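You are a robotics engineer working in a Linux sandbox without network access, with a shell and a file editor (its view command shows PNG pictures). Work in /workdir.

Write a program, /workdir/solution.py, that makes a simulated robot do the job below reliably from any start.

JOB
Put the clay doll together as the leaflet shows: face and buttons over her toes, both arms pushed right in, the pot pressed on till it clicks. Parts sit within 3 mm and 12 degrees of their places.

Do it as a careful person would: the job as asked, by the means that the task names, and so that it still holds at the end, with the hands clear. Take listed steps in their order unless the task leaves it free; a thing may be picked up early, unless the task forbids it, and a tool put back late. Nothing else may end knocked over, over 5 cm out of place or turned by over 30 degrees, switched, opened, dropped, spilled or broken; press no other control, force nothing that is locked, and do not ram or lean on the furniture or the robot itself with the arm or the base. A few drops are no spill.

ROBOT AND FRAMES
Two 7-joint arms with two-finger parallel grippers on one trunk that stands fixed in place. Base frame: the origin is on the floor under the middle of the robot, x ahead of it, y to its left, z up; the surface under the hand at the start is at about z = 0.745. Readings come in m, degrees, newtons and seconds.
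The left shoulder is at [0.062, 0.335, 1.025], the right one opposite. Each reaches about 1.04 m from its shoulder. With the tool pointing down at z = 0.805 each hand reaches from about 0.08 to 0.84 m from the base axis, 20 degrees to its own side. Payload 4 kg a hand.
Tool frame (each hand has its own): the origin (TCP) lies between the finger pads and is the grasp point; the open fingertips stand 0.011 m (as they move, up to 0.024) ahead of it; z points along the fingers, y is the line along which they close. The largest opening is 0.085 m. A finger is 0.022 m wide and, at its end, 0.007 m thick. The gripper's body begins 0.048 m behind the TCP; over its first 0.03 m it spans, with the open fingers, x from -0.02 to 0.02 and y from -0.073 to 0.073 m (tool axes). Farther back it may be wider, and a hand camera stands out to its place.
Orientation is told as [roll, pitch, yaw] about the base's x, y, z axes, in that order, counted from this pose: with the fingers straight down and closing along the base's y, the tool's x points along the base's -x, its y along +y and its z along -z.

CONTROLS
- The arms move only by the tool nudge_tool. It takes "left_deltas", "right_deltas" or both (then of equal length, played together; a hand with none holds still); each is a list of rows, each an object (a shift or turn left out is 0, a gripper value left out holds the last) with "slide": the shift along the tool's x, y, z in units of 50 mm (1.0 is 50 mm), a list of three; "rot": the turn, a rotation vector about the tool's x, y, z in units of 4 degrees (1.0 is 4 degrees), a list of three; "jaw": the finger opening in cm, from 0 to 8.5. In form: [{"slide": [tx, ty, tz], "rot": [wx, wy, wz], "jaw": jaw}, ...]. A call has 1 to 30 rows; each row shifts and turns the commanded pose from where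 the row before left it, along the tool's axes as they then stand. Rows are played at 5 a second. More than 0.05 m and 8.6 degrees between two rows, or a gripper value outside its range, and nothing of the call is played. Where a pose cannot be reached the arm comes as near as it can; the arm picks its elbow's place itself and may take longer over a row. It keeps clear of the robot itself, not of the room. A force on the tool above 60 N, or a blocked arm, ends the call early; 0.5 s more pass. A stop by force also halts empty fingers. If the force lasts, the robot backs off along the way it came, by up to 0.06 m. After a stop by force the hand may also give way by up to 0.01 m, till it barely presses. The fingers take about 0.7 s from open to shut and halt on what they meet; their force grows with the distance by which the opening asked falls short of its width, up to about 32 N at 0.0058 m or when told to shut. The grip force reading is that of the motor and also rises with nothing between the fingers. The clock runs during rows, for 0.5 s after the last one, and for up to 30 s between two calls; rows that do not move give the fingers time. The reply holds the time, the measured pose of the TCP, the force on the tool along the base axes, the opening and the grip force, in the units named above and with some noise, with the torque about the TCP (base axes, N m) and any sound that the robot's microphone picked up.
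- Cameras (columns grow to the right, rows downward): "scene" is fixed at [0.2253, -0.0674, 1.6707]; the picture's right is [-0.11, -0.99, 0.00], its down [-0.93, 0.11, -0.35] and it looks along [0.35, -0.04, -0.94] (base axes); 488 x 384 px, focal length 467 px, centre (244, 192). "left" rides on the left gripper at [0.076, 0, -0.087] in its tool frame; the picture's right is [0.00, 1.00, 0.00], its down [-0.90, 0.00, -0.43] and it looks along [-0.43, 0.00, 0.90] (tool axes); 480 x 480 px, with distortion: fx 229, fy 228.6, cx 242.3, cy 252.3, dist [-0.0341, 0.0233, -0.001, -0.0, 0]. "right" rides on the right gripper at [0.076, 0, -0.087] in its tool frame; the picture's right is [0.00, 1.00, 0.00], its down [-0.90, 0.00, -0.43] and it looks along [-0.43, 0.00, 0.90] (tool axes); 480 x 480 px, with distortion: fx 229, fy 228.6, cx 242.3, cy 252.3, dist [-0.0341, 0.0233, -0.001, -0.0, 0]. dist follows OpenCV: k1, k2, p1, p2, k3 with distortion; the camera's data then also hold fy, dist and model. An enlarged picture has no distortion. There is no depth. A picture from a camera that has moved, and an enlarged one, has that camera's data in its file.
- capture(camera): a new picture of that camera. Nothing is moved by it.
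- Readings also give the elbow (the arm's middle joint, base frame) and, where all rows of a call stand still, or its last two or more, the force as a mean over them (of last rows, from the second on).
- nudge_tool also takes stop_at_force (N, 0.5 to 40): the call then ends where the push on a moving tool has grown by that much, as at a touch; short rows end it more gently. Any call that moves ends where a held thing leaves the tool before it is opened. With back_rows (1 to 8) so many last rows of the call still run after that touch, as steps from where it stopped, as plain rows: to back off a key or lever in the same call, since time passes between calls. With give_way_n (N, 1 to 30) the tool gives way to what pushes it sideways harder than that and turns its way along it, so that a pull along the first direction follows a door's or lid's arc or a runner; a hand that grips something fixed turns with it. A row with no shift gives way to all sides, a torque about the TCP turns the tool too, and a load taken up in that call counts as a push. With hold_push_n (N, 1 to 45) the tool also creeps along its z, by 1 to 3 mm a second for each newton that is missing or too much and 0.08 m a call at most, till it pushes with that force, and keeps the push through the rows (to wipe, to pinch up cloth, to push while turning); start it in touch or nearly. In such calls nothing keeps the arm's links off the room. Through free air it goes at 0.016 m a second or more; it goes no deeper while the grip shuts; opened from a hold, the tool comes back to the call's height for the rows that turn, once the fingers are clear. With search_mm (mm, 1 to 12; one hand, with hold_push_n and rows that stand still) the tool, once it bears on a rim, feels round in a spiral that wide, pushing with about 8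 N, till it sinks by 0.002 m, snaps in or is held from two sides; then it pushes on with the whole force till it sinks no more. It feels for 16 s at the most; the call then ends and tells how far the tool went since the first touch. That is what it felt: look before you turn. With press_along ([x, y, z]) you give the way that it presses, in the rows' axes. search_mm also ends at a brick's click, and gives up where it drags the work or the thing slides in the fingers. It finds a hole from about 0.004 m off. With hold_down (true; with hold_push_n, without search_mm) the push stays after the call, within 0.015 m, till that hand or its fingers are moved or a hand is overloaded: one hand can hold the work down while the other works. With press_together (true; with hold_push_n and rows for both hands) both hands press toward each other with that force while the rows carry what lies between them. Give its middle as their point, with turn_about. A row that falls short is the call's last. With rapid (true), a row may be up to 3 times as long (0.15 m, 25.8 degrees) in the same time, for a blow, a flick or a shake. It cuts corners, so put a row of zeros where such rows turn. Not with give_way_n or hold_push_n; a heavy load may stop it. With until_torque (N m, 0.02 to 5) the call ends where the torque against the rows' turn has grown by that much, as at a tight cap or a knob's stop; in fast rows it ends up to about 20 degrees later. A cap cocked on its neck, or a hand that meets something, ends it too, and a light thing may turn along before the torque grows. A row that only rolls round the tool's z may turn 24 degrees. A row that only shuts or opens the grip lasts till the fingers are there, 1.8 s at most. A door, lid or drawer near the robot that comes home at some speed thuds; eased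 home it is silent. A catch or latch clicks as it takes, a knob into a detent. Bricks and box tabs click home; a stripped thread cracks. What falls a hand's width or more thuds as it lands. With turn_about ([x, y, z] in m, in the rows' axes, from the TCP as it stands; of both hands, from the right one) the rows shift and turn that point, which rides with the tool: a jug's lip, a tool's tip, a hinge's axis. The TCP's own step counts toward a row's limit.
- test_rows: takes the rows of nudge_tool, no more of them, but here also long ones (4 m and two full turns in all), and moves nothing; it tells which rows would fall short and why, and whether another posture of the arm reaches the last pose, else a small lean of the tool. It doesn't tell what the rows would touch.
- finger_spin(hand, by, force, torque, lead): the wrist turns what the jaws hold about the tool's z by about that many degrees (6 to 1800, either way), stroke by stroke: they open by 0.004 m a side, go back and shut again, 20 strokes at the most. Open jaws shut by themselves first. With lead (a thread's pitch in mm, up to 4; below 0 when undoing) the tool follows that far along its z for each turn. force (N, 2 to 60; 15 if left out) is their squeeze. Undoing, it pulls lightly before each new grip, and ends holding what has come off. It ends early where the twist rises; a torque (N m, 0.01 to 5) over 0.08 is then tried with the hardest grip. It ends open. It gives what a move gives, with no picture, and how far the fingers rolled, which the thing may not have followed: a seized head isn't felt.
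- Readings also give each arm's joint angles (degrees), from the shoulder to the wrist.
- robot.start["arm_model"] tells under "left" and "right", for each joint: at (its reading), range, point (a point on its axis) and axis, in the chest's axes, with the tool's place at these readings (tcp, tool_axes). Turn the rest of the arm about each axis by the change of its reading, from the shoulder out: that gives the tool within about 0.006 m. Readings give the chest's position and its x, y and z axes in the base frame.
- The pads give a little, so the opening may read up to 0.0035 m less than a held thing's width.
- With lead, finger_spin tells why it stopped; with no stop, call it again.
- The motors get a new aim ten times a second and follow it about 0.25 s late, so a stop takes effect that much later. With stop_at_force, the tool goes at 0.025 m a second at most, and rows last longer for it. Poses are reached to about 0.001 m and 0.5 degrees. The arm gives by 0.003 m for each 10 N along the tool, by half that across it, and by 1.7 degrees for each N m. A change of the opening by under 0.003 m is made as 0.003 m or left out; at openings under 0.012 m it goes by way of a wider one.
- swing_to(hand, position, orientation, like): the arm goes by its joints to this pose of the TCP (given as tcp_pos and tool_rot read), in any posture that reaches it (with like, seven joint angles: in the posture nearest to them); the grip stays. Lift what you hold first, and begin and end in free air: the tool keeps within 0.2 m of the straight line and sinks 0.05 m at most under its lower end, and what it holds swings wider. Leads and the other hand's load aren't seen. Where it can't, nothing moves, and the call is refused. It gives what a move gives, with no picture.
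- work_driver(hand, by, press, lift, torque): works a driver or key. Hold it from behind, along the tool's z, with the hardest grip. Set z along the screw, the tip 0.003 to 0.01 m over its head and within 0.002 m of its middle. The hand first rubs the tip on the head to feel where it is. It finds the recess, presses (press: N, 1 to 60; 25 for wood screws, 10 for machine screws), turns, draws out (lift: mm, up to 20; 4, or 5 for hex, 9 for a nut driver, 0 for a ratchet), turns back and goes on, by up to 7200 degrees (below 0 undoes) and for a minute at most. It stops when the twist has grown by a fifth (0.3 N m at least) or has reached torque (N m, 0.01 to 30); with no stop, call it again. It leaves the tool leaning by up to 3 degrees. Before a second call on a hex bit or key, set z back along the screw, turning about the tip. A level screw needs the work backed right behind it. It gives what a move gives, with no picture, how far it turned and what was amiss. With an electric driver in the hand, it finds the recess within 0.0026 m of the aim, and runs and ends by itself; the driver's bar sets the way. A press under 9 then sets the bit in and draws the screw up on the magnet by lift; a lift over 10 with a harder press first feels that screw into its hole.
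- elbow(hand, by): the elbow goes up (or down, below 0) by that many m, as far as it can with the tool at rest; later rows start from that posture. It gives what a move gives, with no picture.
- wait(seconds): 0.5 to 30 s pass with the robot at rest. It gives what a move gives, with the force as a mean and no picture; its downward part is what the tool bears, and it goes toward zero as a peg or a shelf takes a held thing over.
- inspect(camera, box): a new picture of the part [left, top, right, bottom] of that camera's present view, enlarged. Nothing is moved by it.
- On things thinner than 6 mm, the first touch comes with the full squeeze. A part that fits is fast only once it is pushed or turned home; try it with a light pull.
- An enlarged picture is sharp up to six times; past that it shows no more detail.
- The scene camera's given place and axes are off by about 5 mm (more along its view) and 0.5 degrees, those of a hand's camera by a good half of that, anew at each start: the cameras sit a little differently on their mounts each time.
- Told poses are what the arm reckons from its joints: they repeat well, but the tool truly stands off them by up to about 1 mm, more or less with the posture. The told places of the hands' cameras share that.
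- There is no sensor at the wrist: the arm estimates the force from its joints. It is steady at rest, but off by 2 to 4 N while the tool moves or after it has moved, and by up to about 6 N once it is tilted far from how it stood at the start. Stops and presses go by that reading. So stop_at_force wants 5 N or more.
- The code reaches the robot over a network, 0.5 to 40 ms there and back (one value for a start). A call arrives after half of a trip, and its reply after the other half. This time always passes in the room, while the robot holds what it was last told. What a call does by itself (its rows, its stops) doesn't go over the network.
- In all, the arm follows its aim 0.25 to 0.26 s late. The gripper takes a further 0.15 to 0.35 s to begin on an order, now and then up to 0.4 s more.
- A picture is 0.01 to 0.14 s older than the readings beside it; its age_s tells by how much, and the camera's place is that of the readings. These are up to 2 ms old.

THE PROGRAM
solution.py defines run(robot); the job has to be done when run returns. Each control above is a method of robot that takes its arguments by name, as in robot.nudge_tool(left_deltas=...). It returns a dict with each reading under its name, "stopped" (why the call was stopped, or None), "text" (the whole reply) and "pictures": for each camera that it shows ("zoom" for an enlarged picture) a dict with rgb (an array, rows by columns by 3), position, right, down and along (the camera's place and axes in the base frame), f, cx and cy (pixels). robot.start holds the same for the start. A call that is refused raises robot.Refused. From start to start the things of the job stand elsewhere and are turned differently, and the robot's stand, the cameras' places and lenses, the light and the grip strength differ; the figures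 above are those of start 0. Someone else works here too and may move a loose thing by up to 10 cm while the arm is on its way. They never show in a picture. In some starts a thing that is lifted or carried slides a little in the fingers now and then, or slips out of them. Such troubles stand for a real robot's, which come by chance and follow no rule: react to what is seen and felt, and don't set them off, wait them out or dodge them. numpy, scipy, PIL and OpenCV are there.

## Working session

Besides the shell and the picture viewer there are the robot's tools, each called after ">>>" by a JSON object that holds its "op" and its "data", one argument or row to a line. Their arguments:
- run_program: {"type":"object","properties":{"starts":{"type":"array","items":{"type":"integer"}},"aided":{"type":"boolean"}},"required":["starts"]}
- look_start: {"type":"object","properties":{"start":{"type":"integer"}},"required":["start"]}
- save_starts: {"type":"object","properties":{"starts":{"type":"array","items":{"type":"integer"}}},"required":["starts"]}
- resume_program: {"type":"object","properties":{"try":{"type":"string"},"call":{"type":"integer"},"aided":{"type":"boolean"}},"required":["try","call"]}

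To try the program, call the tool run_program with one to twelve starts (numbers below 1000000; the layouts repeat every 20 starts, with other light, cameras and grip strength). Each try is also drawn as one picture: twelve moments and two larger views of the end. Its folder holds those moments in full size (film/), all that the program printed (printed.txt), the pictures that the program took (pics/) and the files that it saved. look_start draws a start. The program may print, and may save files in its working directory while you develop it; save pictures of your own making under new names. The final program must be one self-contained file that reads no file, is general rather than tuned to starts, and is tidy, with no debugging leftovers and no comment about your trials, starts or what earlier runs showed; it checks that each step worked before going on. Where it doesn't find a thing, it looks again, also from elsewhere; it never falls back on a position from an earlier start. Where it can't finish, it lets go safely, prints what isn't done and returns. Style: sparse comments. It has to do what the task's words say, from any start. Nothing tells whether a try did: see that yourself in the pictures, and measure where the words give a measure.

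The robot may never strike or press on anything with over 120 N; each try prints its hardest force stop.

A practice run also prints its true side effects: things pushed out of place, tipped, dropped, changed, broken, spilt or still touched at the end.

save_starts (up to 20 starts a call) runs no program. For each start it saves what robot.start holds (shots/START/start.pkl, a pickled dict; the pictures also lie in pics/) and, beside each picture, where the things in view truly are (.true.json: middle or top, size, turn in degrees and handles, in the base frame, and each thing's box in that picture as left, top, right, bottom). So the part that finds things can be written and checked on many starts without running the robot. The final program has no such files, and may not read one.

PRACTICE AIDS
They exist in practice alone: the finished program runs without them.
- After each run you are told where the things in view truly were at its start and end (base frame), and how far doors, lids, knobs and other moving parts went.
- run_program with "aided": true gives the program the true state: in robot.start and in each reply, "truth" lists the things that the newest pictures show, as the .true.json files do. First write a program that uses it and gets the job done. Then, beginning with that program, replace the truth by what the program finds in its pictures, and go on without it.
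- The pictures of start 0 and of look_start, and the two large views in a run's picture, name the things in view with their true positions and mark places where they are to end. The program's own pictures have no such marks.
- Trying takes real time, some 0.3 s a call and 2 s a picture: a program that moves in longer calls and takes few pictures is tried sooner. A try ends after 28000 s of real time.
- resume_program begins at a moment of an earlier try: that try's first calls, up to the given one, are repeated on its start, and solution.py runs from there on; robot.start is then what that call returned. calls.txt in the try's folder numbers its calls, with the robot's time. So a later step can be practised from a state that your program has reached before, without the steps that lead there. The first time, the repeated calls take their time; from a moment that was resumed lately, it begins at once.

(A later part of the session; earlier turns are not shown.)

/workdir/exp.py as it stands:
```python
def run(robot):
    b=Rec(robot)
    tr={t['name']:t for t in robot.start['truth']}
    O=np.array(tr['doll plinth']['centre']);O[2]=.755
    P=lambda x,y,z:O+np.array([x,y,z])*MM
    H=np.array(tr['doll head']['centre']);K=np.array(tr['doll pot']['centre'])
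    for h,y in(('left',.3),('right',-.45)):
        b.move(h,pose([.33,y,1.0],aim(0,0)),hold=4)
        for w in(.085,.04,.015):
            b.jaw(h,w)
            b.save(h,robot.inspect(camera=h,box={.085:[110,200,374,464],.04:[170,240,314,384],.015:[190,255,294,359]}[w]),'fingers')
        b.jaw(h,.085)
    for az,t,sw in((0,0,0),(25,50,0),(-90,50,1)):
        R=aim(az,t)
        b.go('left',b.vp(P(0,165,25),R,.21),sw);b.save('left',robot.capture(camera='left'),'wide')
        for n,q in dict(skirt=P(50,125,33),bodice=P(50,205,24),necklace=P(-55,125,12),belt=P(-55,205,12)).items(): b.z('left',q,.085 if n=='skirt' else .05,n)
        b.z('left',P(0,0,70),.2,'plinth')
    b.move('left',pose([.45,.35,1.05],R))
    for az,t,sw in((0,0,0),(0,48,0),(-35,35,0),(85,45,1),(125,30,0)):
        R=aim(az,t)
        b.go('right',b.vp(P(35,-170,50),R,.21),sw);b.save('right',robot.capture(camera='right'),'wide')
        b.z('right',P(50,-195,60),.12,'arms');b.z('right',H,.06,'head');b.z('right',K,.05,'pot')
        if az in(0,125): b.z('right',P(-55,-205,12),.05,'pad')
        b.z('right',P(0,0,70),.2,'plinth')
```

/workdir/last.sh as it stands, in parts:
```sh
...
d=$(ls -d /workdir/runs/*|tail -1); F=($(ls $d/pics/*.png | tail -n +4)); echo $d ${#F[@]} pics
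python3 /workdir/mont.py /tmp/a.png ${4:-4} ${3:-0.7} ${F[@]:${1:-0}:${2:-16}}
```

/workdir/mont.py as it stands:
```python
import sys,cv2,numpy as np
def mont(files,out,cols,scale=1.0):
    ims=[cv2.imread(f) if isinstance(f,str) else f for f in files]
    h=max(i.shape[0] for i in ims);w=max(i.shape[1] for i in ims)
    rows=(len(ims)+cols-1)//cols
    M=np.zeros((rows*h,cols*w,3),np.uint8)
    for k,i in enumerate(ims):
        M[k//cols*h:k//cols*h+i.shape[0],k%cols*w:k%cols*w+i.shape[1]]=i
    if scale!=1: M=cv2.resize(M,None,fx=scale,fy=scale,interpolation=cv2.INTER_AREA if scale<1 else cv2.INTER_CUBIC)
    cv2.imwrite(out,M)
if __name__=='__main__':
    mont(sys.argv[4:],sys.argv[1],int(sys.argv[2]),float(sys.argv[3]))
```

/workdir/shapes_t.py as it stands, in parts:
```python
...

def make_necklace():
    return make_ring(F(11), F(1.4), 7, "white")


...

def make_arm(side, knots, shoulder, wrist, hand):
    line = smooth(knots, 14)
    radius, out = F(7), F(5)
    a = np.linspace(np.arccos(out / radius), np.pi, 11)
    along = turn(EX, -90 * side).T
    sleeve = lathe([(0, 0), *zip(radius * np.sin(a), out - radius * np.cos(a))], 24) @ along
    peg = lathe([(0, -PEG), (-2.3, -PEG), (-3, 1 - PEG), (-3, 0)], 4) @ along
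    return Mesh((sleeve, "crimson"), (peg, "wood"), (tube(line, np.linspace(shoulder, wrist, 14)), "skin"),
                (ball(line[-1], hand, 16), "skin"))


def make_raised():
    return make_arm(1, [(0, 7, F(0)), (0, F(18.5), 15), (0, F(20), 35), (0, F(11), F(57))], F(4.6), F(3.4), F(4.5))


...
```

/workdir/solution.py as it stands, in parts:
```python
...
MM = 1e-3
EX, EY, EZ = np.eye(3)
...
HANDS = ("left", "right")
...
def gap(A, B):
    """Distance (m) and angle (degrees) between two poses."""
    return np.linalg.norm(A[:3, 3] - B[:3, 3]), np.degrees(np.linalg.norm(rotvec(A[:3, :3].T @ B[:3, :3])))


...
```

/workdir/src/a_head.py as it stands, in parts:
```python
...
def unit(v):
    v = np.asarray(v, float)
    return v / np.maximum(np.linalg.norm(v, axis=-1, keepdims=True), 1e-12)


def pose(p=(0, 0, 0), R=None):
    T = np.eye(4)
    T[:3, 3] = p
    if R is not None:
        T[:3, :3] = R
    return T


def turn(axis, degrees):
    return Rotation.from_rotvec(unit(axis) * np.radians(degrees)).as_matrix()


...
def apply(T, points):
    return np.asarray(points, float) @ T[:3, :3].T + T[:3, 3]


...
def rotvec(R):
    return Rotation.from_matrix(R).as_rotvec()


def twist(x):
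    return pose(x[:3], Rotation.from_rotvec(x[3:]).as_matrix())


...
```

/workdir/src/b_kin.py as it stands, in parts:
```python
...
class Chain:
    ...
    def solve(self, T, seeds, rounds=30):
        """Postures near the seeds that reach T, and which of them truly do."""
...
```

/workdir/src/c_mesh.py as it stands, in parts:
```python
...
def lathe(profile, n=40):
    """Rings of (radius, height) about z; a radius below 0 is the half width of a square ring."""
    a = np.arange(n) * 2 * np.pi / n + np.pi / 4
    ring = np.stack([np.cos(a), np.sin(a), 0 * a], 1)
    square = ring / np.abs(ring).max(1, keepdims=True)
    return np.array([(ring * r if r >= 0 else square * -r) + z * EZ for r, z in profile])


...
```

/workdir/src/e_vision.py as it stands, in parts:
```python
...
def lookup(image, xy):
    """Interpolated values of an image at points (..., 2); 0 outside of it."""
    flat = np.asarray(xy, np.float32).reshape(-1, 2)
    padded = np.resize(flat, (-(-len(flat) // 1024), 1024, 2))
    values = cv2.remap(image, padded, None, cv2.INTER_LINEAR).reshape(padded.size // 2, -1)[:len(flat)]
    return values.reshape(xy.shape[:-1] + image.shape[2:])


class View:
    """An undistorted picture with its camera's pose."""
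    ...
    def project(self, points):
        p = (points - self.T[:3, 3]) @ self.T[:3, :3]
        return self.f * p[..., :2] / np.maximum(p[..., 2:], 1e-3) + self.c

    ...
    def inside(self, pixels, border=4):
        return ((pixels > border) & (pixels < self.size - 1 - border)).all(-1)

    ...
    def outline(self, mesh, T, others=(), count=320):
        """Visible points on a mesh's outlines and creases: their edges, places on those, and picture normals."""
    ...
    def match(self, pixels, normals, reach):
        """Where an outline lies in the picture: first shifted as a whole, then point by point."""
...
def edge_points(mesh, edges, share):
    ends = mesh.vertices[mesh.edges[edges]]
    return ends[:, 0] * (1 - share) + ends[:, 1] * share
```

```bash
cd /workdir
cat > lib0.py <<'E'
import re,pickle,glob,json,sys
for f in ('a_head','b_kin','c_mesh','e_vision'): exec(open(f'/workdir/src/{f}.py').read())
COLOURS=dict.fromkeys('dark green wood skin blue gold white red crimson black ochre'.split())
from mont import mont
def draw(v,things,scale=2,match=0):
    im=cv2.resize((255*(v.rgb[...,::-1]/255.)**.75).astype(np.uint8),None,fx=scale,fy=scale,interpolation=cv2.INTER_CUBIC)
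    for i,(m,T) in enumerate(things):
        e,s,n=v.outline(m,T,things[:i]+things[i+1:],400)
        for p in v.project(apply(T,edge_points(m,e,s))): cv2.circle(im,tuple(np.rint(((p+.5)*scale-.5)*8).astype(int)),8,(0,255,0),-1,cv2.LINE_AA,3)
    return im
E
cat > tune.py <<'E'
exec(open('lib0.py').read())
src=open('shapes_t.py').read()
X={};PR={}
def par(k,v,s):
    v=np.atleast_1d(np.array(v,float));X.setdefault(k,v.copy());PR[k]=(v,np.ones(len(v))*s)
try: X=pickle.load(open('tune_state.pkl','rb'))
except FileNotFoundError: pass
import os
for k in os.environ.get('RESET','').split(): X.pop(('shape',k),0)
code='';names=[]
for chunk in re.split(r'(?=^def )',src,flags=re.M):
    m=re.match(r'def make_(\w+)\(\)',chunk)
    if m:
        vals=[]
        def sub(mm): vals.append(float(mm.group(1)));return f"X['shape','{m.group(1)}'][{len(vals)-1}]"
        chunk=re.sub(r'F\((-?[\d.]+)\)',sub,chunk);names.append(m.group(1))
        if len(X.get(('shape',m.group(1)),vals))!=len(vals): X.pop(('shape',m.group(1)))
        par(('shape',m.group(1)),vals,[8 if m.group(1)=='head' and abs(v)>35 else 2 for v in vals])
    code+=chunk
par('hole',3.3,.3);PEG=11
exec(code.replace('HOLE',"X['hole'][0]"))
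mk=lambda n:globals()['make_'+n]()
S6=lambda t,r:[t*MM]*3+[np.radians(r)]*3
def tip(w): return .0107+np.sqrt(.0575**2-(w/2-.0056)**2)-.044
views=[]
def addrun(run,truth):
    tr={t['name']:t for t in truth};o=tr['doll plinth']['centre']
    par((run,'board'),[o[0],o[1],.755,0,0,0],[.0004,.0004,.0001,1e-5,1e-5,.002])
    for n in('head','pot'):
        t=tr['doll '+n];R=turn(EZ,t['yaw']+90);c=np.array(t['centre'])-R@([.005,0,.017] if n=='head' else [0,0,.012]);c[2]=.755
        if t['tilt']==0: par((run,n),[*c,*rotvec(R)],[.001,.001,.00005,1e-4,1e-4,.006])
for d in ['009_start11','010_start15','010_start16']:
    for f in sorted(glob.glob(f'runs/{d}/v*.pkl')):
        r=pickle.load(open(f,'rb'))
        if r['tag']=='wide': continue
        v=View(r['pic'],hand=r['hand']);v.run=d;v.tag=r['tag'];v.tool=r['T'][r['hand']];v.w=r['w'][r['hand']];views.append(v)
    s=d.split('start')[1];addrun(d,sum((json.load(open(f'shots/{s}/pics/000_{c}.true.json'))['things'] for c in('scene','left','right')),[]))
for n,tag in {5:'skirt',6:'bodice',7:'necklace',8:'belt',14:'skirt',15:'bodice',16:'necklace',17:'belt',23:'plinth',28:'plinth',29:'plinth',35:'arms',36:'pad',37:'head',38:'pot',44:'arms',45:'arms',46:'arms',47:'head',48:'pot',51:'pad',52:'head'}.items():
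    p=json.load(open(f'runs/003_start2/pics/{n:03d}_zoom.json'));p['rgb']=cv2.imread(f'runs/003_start2/pics/{n:03d}_zoom.png')[...,::-1]
    v=View(p,hand='left' if n<30 else 'right');v.run='003';v.tag=tag;views.append(v)
addrun('003',json.load(open(f'shots/2/pics/000_scene.true.json'))['things'])
st=0;prev=None
for v in views:
    v.T0=v.T.copy()
    if prev is None or gap(prev,v.T0)[0]>.003: st+=1
    prev=v.T0;v.st=('st',st);par(v.st,np.zeros(6),S6(.5,.06));par((v.run,v.hand),np.zeros(6),S6(2.5,.3))
par('raisedT',[.05,-.188,.048,0,0,0],S6(1,1));par('loweredT',[.05,-.212,.048,0,0,0],S6(1,1))
SPOT=dict(skirt=(50,125,8),bodice=(50,205,8),necklace=(-55,125,8),belt=(-55,205,8),pad=(-55,-205,8),plinth=(0,0,0),stand=(50,-200,0))
def objs(v):
    if v.tag=='fingers': return [('finger',0),('finger',180)]
    if v.tag=='arms': return [('raised',0),('lowered',0),('stand',0)]
    if v.tag in('head','pot') and (v.run,v.tag) not in PR: return []
    return [(v.tag,0)]
def opose(v,n,a):
    if n=='finger': return v.tool@pose(R=turn(EZ,a))@pose([0,v.w/2,tip(v.w)]),[]
    if n in('head','pot'): return twist(X[v.run,n]),[(v.run,n)]
    B=twist(X[v.run,'board'])
    if n in SPOT: return B@pose(np.array(SPOT[n])*MM),[(v.run,'board')]
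    return B@twist(X[n+'T']),[(v.run,'board'),n+'T']
def cam(v):
    v.T=v.T0@twist(X[v.run,v.hand])
    if v.tag=='fingers': return [(v.run,v.hand)]
    v.T=v.T@twist(X[v.st]);return [(v.run,v.hand),v.st]
def step(reach,shape=True,only=None):
    M={n:mk(n) for n in names};D={}
    for n in names:
        for k in (('shape',n),'hole'):
            for i in range(len(X[k])):
                X[k][i]+=.01;D[n,k,i]=mk(n).vertices;X[k][i]-=.01
    off={};N=0
    for k in PR: off[k]=N;N+=len(X[k])
    blocks=[];stat={}
    for v in views:
        ck=cam(v);th=[(M[n],opose(v,n,a)[0]) for n,a in objs(v)]
        for i,(n,a) in enumerate(objs(v)):
            if only and n not in only: continue
            T,ok=opose(v,n,a);oth=th[:i]+th[i+1:]+[(M[q],opose(v,q,0)[0]) for q in('skirt','bodice') if q!=n and n!='finger']
            e,s,nr=v.outline(M[n],T,oth)
            if len(e)<20: continue
            P=edge_points(M[n],e,s);px=v.project(apply(T,P));scale=v.f/np.linalg.norm(apply(T,P.mean(0))-v.T[:3,3])
            tg,w=v.match(px,nr,reach*MM*scale)
            f=lambda P:((v.project(apply(opose(v,n,a)[0],P))-tg)*nr).sum(1)
            r=f(P);J=[];idx=[]
            for k in ck+ok:
                for j in range(6): X[k][j]+=1e-6;cam(v);J.append((f(P)-r)/1e-6);X[k][j]-=1e-6;idx.append(off[k]+j)
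            cam(v)
            if shape:
              for k in (('shape',n),'hole'):
                for j in range(len(X[k])):
                    en=D[n,k,j][M[n].edges[e]];J.append((f(en[:,0]*(1-s)+en[:,1]*s)-r)/.01);idx.append(off[k]+j)
            blocks.append((r,np.array(J).T,np.array(idx),w,n))
    d=np.zeros(N)
    for it in range(8):
        H=np.zeros((N,N));g=np.zeros(N);stat={}
        for r,J,idx,w,n in blocks:
            rr=r+J@d[idx];ww=w/(1+(rr/max(.7,10*reach*.5**it))**2)*.2
            H[np.ix_(idx,idx)]+=J.T@(J*ww[:,None]);g[idx]+=J.T@(r*ww);stat.setdefault(n,[]).append(np.mean((np.abs(rr)<1)&(w>.4)))
        for k,(m,s) in PR.items():
            i=off[k]+np.arange(len(m));H[i,i]+=1/s**2
            if shape or k[0]!='shape': g[i]+=(X[k]-m)/s**2
        d=-np.linalg.solve(H,g)
    for k in PR: X[k]+=d[off[k]:off[k]+len(X[k])]
    print(reach,{n:f'{np.mean(s):.2f}/{min(s):.2f}' for n,s in stat.items()},flush=True)
def show(tags,runs=None,scale=1,cols=4,out='/tmp/a.png',sel=None):
    M={n:mk(n) for n in names};ims=[]
    for v in views:
        if v.tag in tags and objs(v) and(not runs or v.run[:3]+v.run[-2:] in runs): cam(v);ims.append(draw(v,[(M[n],opose(v,n,a)[0]) for n,a in objs(v)],scale))
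    mont([ims[i] for i in sel] if sel else ims,out,cols)
def save():
    pickle.dump(X,open('tune_state.pkl','wb'))
def report(*ns):
    np.set_printoptions(precision=2,suppress=True,linewidth=200)
    for k in PR:
        if k[0]=='shape' and(not ns or k[1] in ns) or k=='hole': print(k,X[k])
        elif not ns and (k[1] in HANDS or k in('raisedT','loweredT')): print(k,X[k]*([1000]*3+[57.3]*3))
exec(sys.argv[1])
E
time python3 tune.py "
good='finger belt necklace pad plinth stand'.split()
for r in(6,4,2,1): step(r,False,good)
for r in(2,1.5,1,1,.7,.7,.5,.5): step(r)
save();report();show(['skirt','bodice','necklace','belt','plinth','arms','pad','head','pot'],['00303'],.8,5,sel=[1,2,4,5,6,7,8,10,11,12,13,15,16,18,19])"
```

```text
Traceback (most recent call last):
  File "/workdir/tune.py", line 116, in <module>
    exec(sys.argv[1])
    ~~~~^^^^^^^^^^^^^
  File "<string>", line 3, in <module>
  File "/workdir/tune.py", line 65, in step
    M={n:mk(n) for n in names};D={}
         ~~^^^
  File "/workdir/tune.py", line 22, in <lambda>
    mk=lambda n:globals()['make_'+n]()
                ~~~~~~~~~~~~~~~~~~~~^^
  File "<string>", line 77, in make_raised
  File "<string>", line 67, in make_arm
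NameError: name 'F' is not defined. Did you mean: 'f'?

real	0m2.938s
user	0m2.041s
sys	0m0.603s
```

View /tmp/a.png

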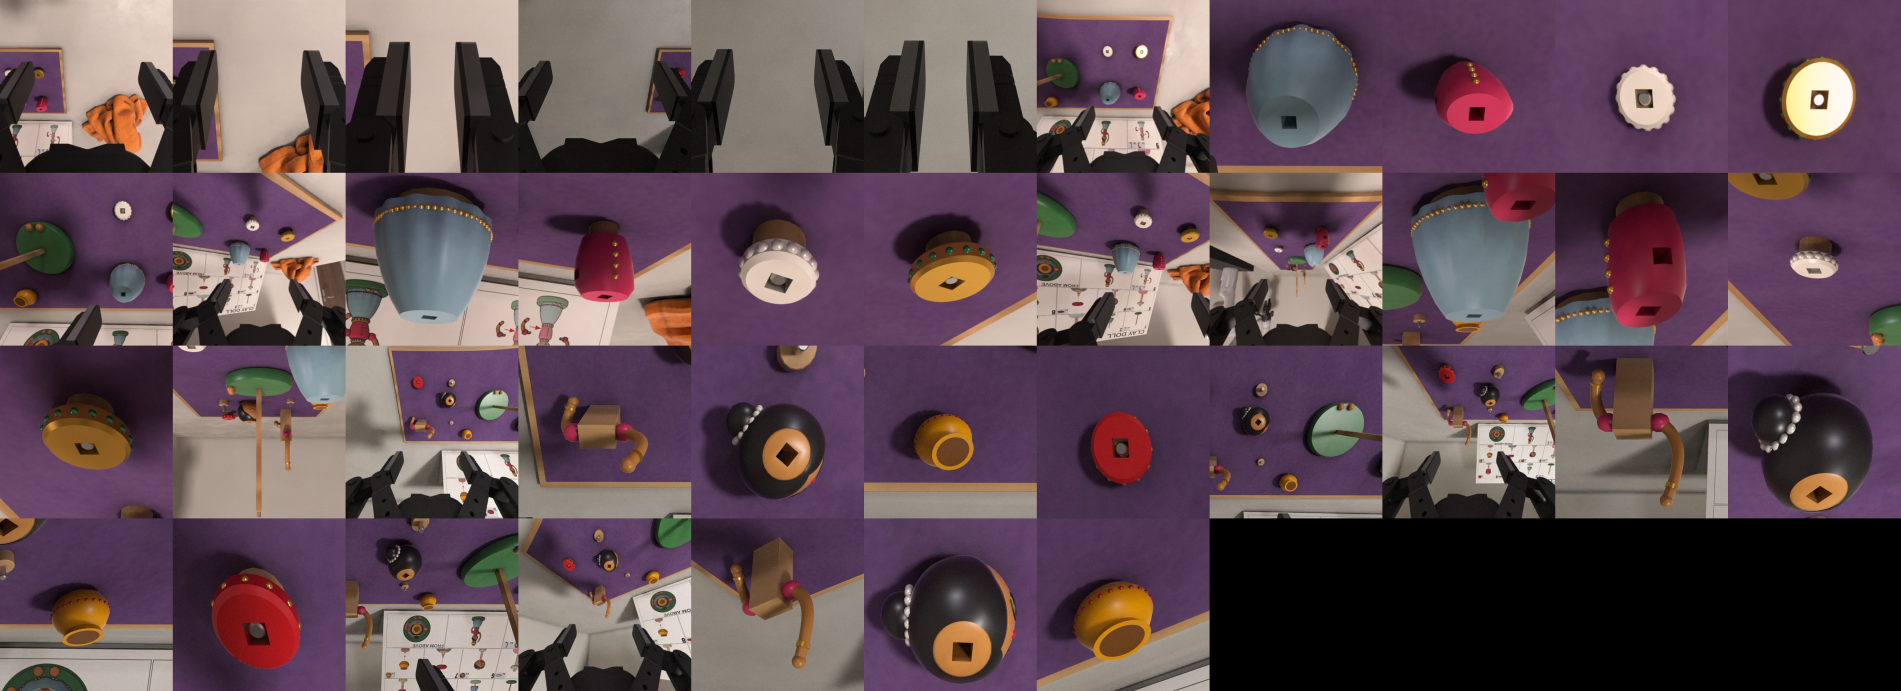

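```bash
cd /workdir; rm -f /tmp/a.png; python3 - <<'E'
s=open('shapes_t.py').read()
s=s.replace("def make_arm(side, knots, shoulder, wrist, hand):","def make_arm(side, knots, shoulder, wrist, hand, radius, out):").replace("    radius, out = F(7), F(5)\n","").replace("F(3.4), F(4.5))","F(3.4), F(4.5), F(7), F(5))")
open('shapes_t.py','w').write(s)
E
export OMP_NUM_THREADS=1 OPENBLAS_NUM_THREADS=1
time python3 tune.py "
good='finger belt necklace pad plinth stand'.split()
for r in(6,4,2,1): step(r,False,good)
for r in(2,1.5,1,1,.7,.5): step(r)
save();report();show(['skirt','bodice','necklace','belt','plinth','arms','pad','head','pot'],['00303'],.8,5,sel=[1,2,4,5,6,7,8,10,11,12,13,15,16,18,19])"
```

```text
6 {'finger': '0.43/0.09', 'necklace': '0.72/0.60', 'belt': '0.80/0.73', 'plinth': '0.72/0.55', 'stand': '0.28/0.00', 'pad': '0.39/0.21'}
4 {'finger': '0.49/0.09', 'necklace': '0.73/0.56', 'belt': '0.82/0.74', 'plinth': '0.76/0.64', 'stand': '0.30/0.00', 'pad': '0.35/0.20'}
2 {'finger': '0.52/0.10', 'necklace': '0.74/0.59', 'belt': '0.83/0.76', 'plinth': '0.77/0.66', 'stand': '0.33/0.04', 'pad': '0.34/0.19'}
1 {'finger': '0.55/0.14', 'necklace': '0.74/0.59', 'belt': '0.82/0.76', 'plinth': '0.76/0.64', 'stand': '0.34/0.00', 'pad': '0.35/0.21'}
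2 {'finger': '0.78/0.43', 'skirt': '0.63/0.57', 'bodice': '0.64/0.51', 'necklace': '0.73/0.59', 'belt': '0.82/0.77', 'plinth': '0.81/0.57', 'raised': '0.55/0.40', 'lowered': '0.49/0.39', 'stand': '0.68/0.47', 'head': '0.38/0.21', 'pot': '0.75/0.63', 'pad': '0.64/0.39'}
1.5 {'finger': '0.80/0.44', 'skirt': '0.69/0.61', 'bodice': '0.68/0.56', 'necklace': '0.73/0.60', 'belt': '0.83/0.77', 'plinth': '0.87/0.76', 'raised': '0.58/0.40', 'lowered': '0.70/0.53', 'stand': '0.90/0.80', 'head': '0.45/0.37', 'pot': '0.79/0.65', 'pad': '0.88/0.81'}
1 {'finger': '0.79/0.42', 'skirt': '0.69/0.61', 'bodice': '0.69/0.62', 'necklace': '0.74/0.60', 'belt': '0.83/0.76', 'plinth': '0.87/0.79', 'raised': '0.65/0.54', 'lowered': '0.74/0.60', 'stand': '0.92/0.68', 'head': '0.49/0.39', 'pot': '0.79/0.65', 'pad': '0.88/0.80'}
1 {'finger': '0.79/0.42', 'skirt': '0.68/0.60', 'bodice': '0.70/0.63', 'necklace': '0.74/0.61', 'belt': '0.84/0.76', 'plinth': '0.87/0.75', 'raised': '0.67/0.49', 'lowered': '0.73/0.57', 'stand': '0.92/0.68', 'head': '0.50/0.42', 'pot': '0.80/0.66', 'pad': '0.88/0.80'}
0.7 {'finger': '0.79/0.42', 'skirt': '0.68/0.62', 'bodice': '0.72/0.64', 'necklace': '0.75/0.64', 'belt': '0.84/0.76', 'plinth': '0.87/0.76', 'raised': '0.58/0.43', 'lowered': '0.73/0.59', 'stand': '0.89/0.63', 'head': '0.52/0.45', 'pot': '0.80/0.66', 'pad': '0.88/0.81'}
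0.5 {'finger': '0.79/0.43', 'skirt': '0.69/0.61', 'bodice': '0.72/0.62', 'necklace': '0.75/0.64', 'belt': '0.84/0.76', 'plinth': '0.87/0.76', 'raised': '0.65/0.45', 'lowered': '0.73/0.59', 'stand': '0.93/0.81', 'head': '0.51/0.44', 'pot': '0.80/0.66', 'pad': '0.88/0.81'}
('shape', 'plinth') [ 39.4   11.15  38.15   2.99   2.13 152.22   1.84 159.03   1.08 -33.64   7.02  15.31   4.77   4.64   4.72]
('shape', 'skirt') [27.92 28.4  26.68 23.7  19.48 13.62]
('shape', 'belt') [14.54  1.48]
('shape', 'necklace') [11.04  1.41]
('shape', 'pad') [12.57  1.54]
('shape', 'bodice') [13.72 15.54 16.6  16.86 24.95 13.06  0.77 16.46 21.73  2.83  6.02  6.02 11.65 11.63  1.6  12.09 12.03]
('shape', 'head') [ 18.86  19.74  42.9   58.24  79.95 101.53 124.3  130.88 132.65  19.8   18.93  22.12  19.02  18.85  19.49   7.62   1.45   6.84]
('shape', 'pot') [ 7.89 13.41 14.84 13.14  8.87 21.37 10.66  8.33]
('shape', 'raised') [-0.77 19.6  20.33 13.28 57.08  4.45  3.57  4.35  6.72  6.13]
('shape', 'lowered') [ -2.69  -0.08   0.38 -14.15  -4.75 -15.8  -15.85 -11.37 -28.28   4.37   3.82   4.5    7.12   7.06]
('shape', 'stand') [ 9.03 13.06 56.97]
('shape', 'finger') [10.89  4.68 37.12  0.21  0.02  6.6 ]
hole [3.33]
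('009_start11', 'left') [-0.21 -1.76  1.34  0.21  0.23 -0.14]
('009_start11', 'right') [ 2.03 -2.16 -2.25  0.22  0.04 -0.11]
('010_start15', 'left') [ 0.16 -0.22  1.12  0.1   0.16  0.09]
('010_start15', 'right') [ 2.56 -0.16 -1.47  0.09 -0.25  0.17]
('010_start16', 'left') [-0.76 -0.22  4.31  0.13 -0.11 -0.04]
('010_start16', 'right') [-0.56  1.22 -2.12  0.04 -0.31  0.23]
('003', 'left') [ 0.35  0.94 -4.65 -0.23  0.07 -0.09]
('003', 'right') [-0.57 -1.33  5.27  0.25  0.04  0.05]
raisedT [  50.98 -188.98   47.58   -0.17    0.02    4.71]
loweredT [  49.99 -211.54   47.62   -0.63    0.25    0.18]<string>:67: RuntimeWarning: invalid value encountered in arccos

real	0m14.945s
user	0m14.092s
sys	0m0.619s
```

View /tmp/a.png

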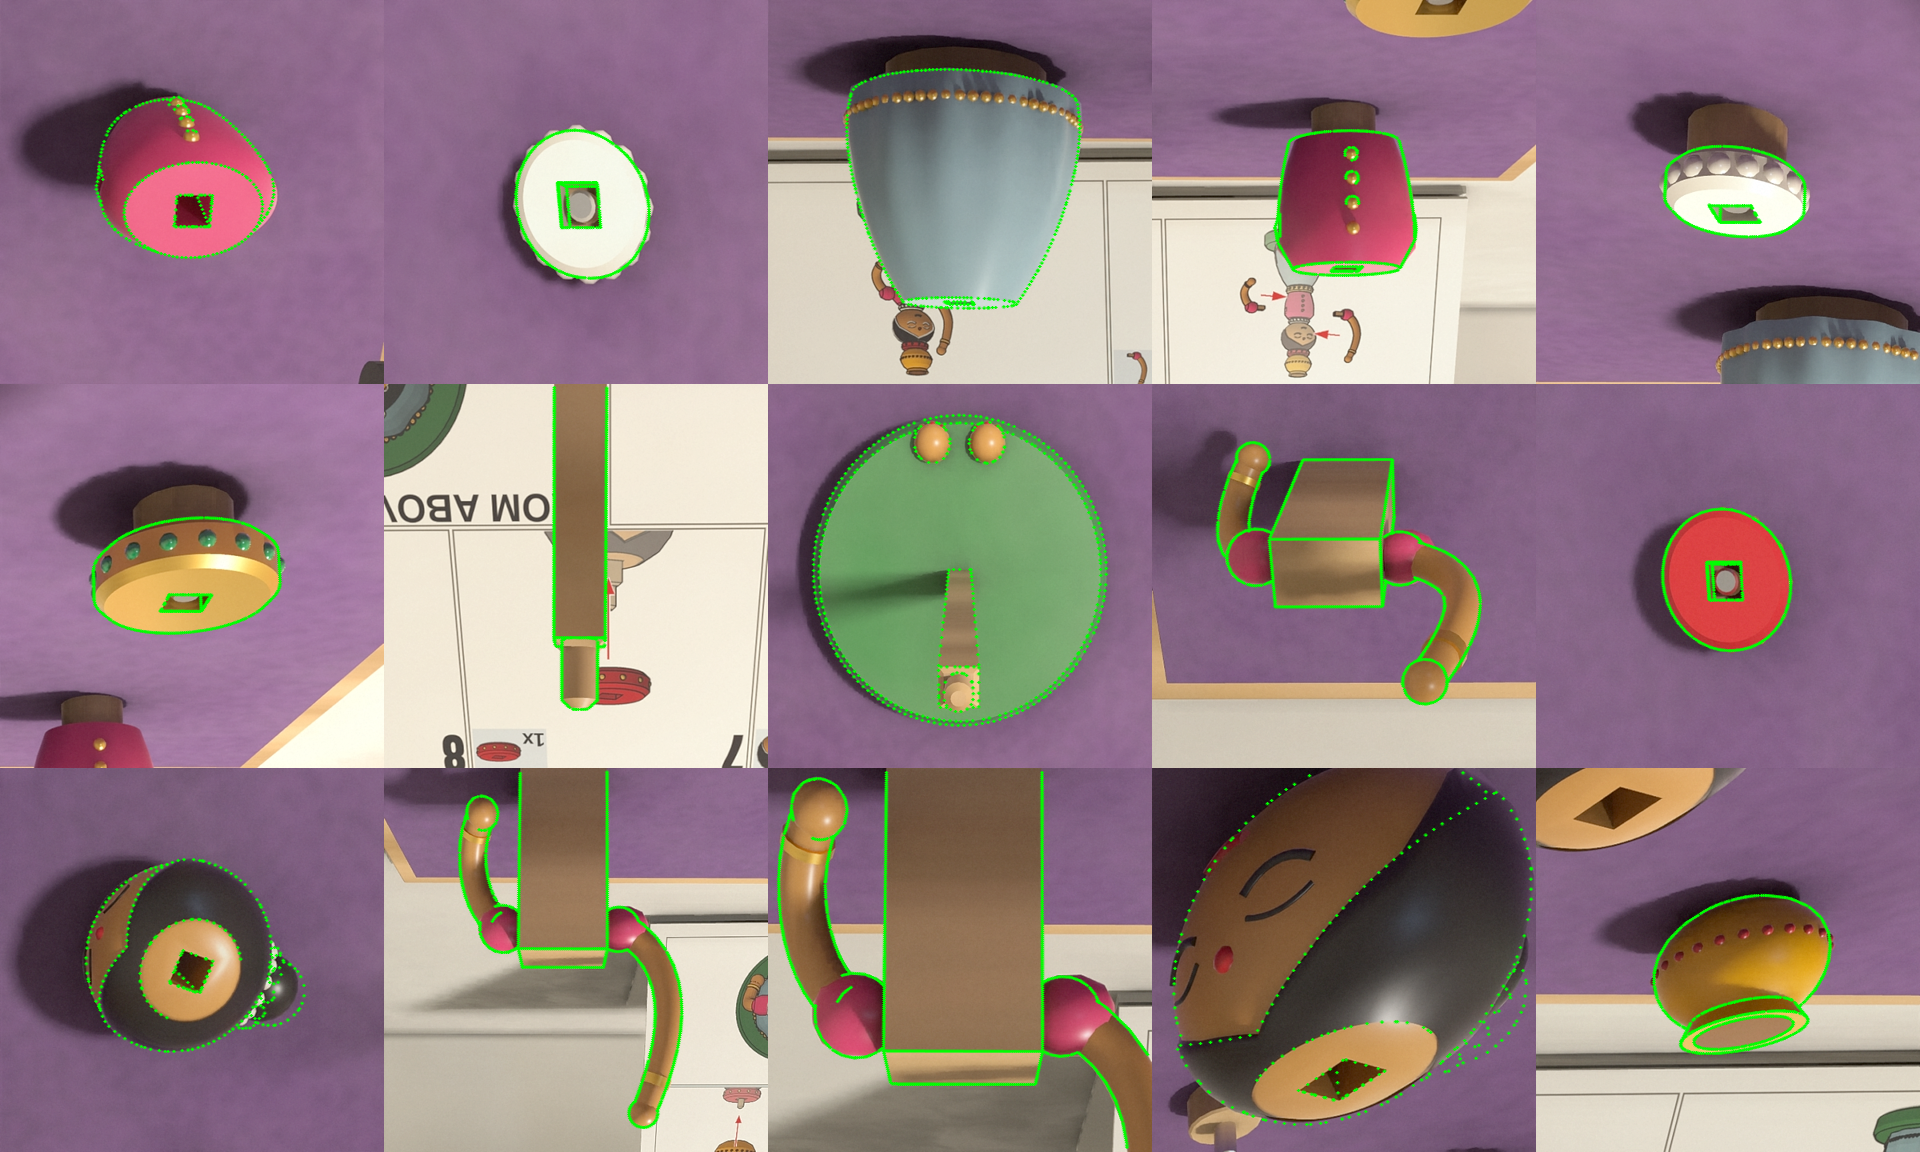

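```bash
cd /workdir; export OMP_NUM_THREADS=1 OPENBLAS_NUM_THREADS=1
cat > /tmp/u.py <<'E'
ims=[]
def unwrap(n,surf,H):
    a=np.radians(np.arange(0,360,.25));acc=np.zeros((H,len(a),3));ws=np.zeros((H,len(a),1))+1e-9
    P,Nn=surf(a[None,:,None],np.linspace(1,0,H)[:,None,None])
    for v in views:
        if v.tag==n and objs(v):
            cam(v);T=opose(v,n,0)[0];W=apply(T,P*MM);c=(unit(v.T[:3,3]-W)*(Nn@T[:3,:3].T)).sum(-1).clip(0)**12*v.inside(v.project(W))
            acc+=lookup(v.rgb,v.project(W))*c[...,None];ws+=c[...,None]
    im=(255*(acc/ws/255)**.7)[...,::-1].astype(np.uint8).copy()
    for k in range(0,1440,120): im[:8,k]=255
    ims.append(im)
ring=lambda a:np.cos(a)*EX+np.sin(a)*EY
for n,r,h in(('belt',15,8),('necklace',11.5,7),('pad',12.8,7)): unwrap(n,lambda a,t:(ring(a)*r+t*h*EZ,ring(a)+0*t),70)
unwrap('skirt',lambda a,t:(ring(a)*28.5+(t*16-3)*EZ,ring(a)+0*t),120)
unwrap('bodice',lambda a,t:(ring(a)*[12.3,16.5,0]+(t*16+14)*EZ,ring(a)+0*t),160)
f=lambda a,t:ring(a)*np.sin(t*np.pi)-np.cos(t*np.pi)*EZ
unwrap('head',lambda a,t:(19.2*f(a,t)+17*EZ,f(a,t)),540)
for k in range(0,540,90): ims[-1][k,::6]=255
cv2.imwrite('/tmp/a.png',np.vstack(ims))
E
python3 tune.py "exec(open('/tmp/u.py').read())"
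```

```text
(no output)
```

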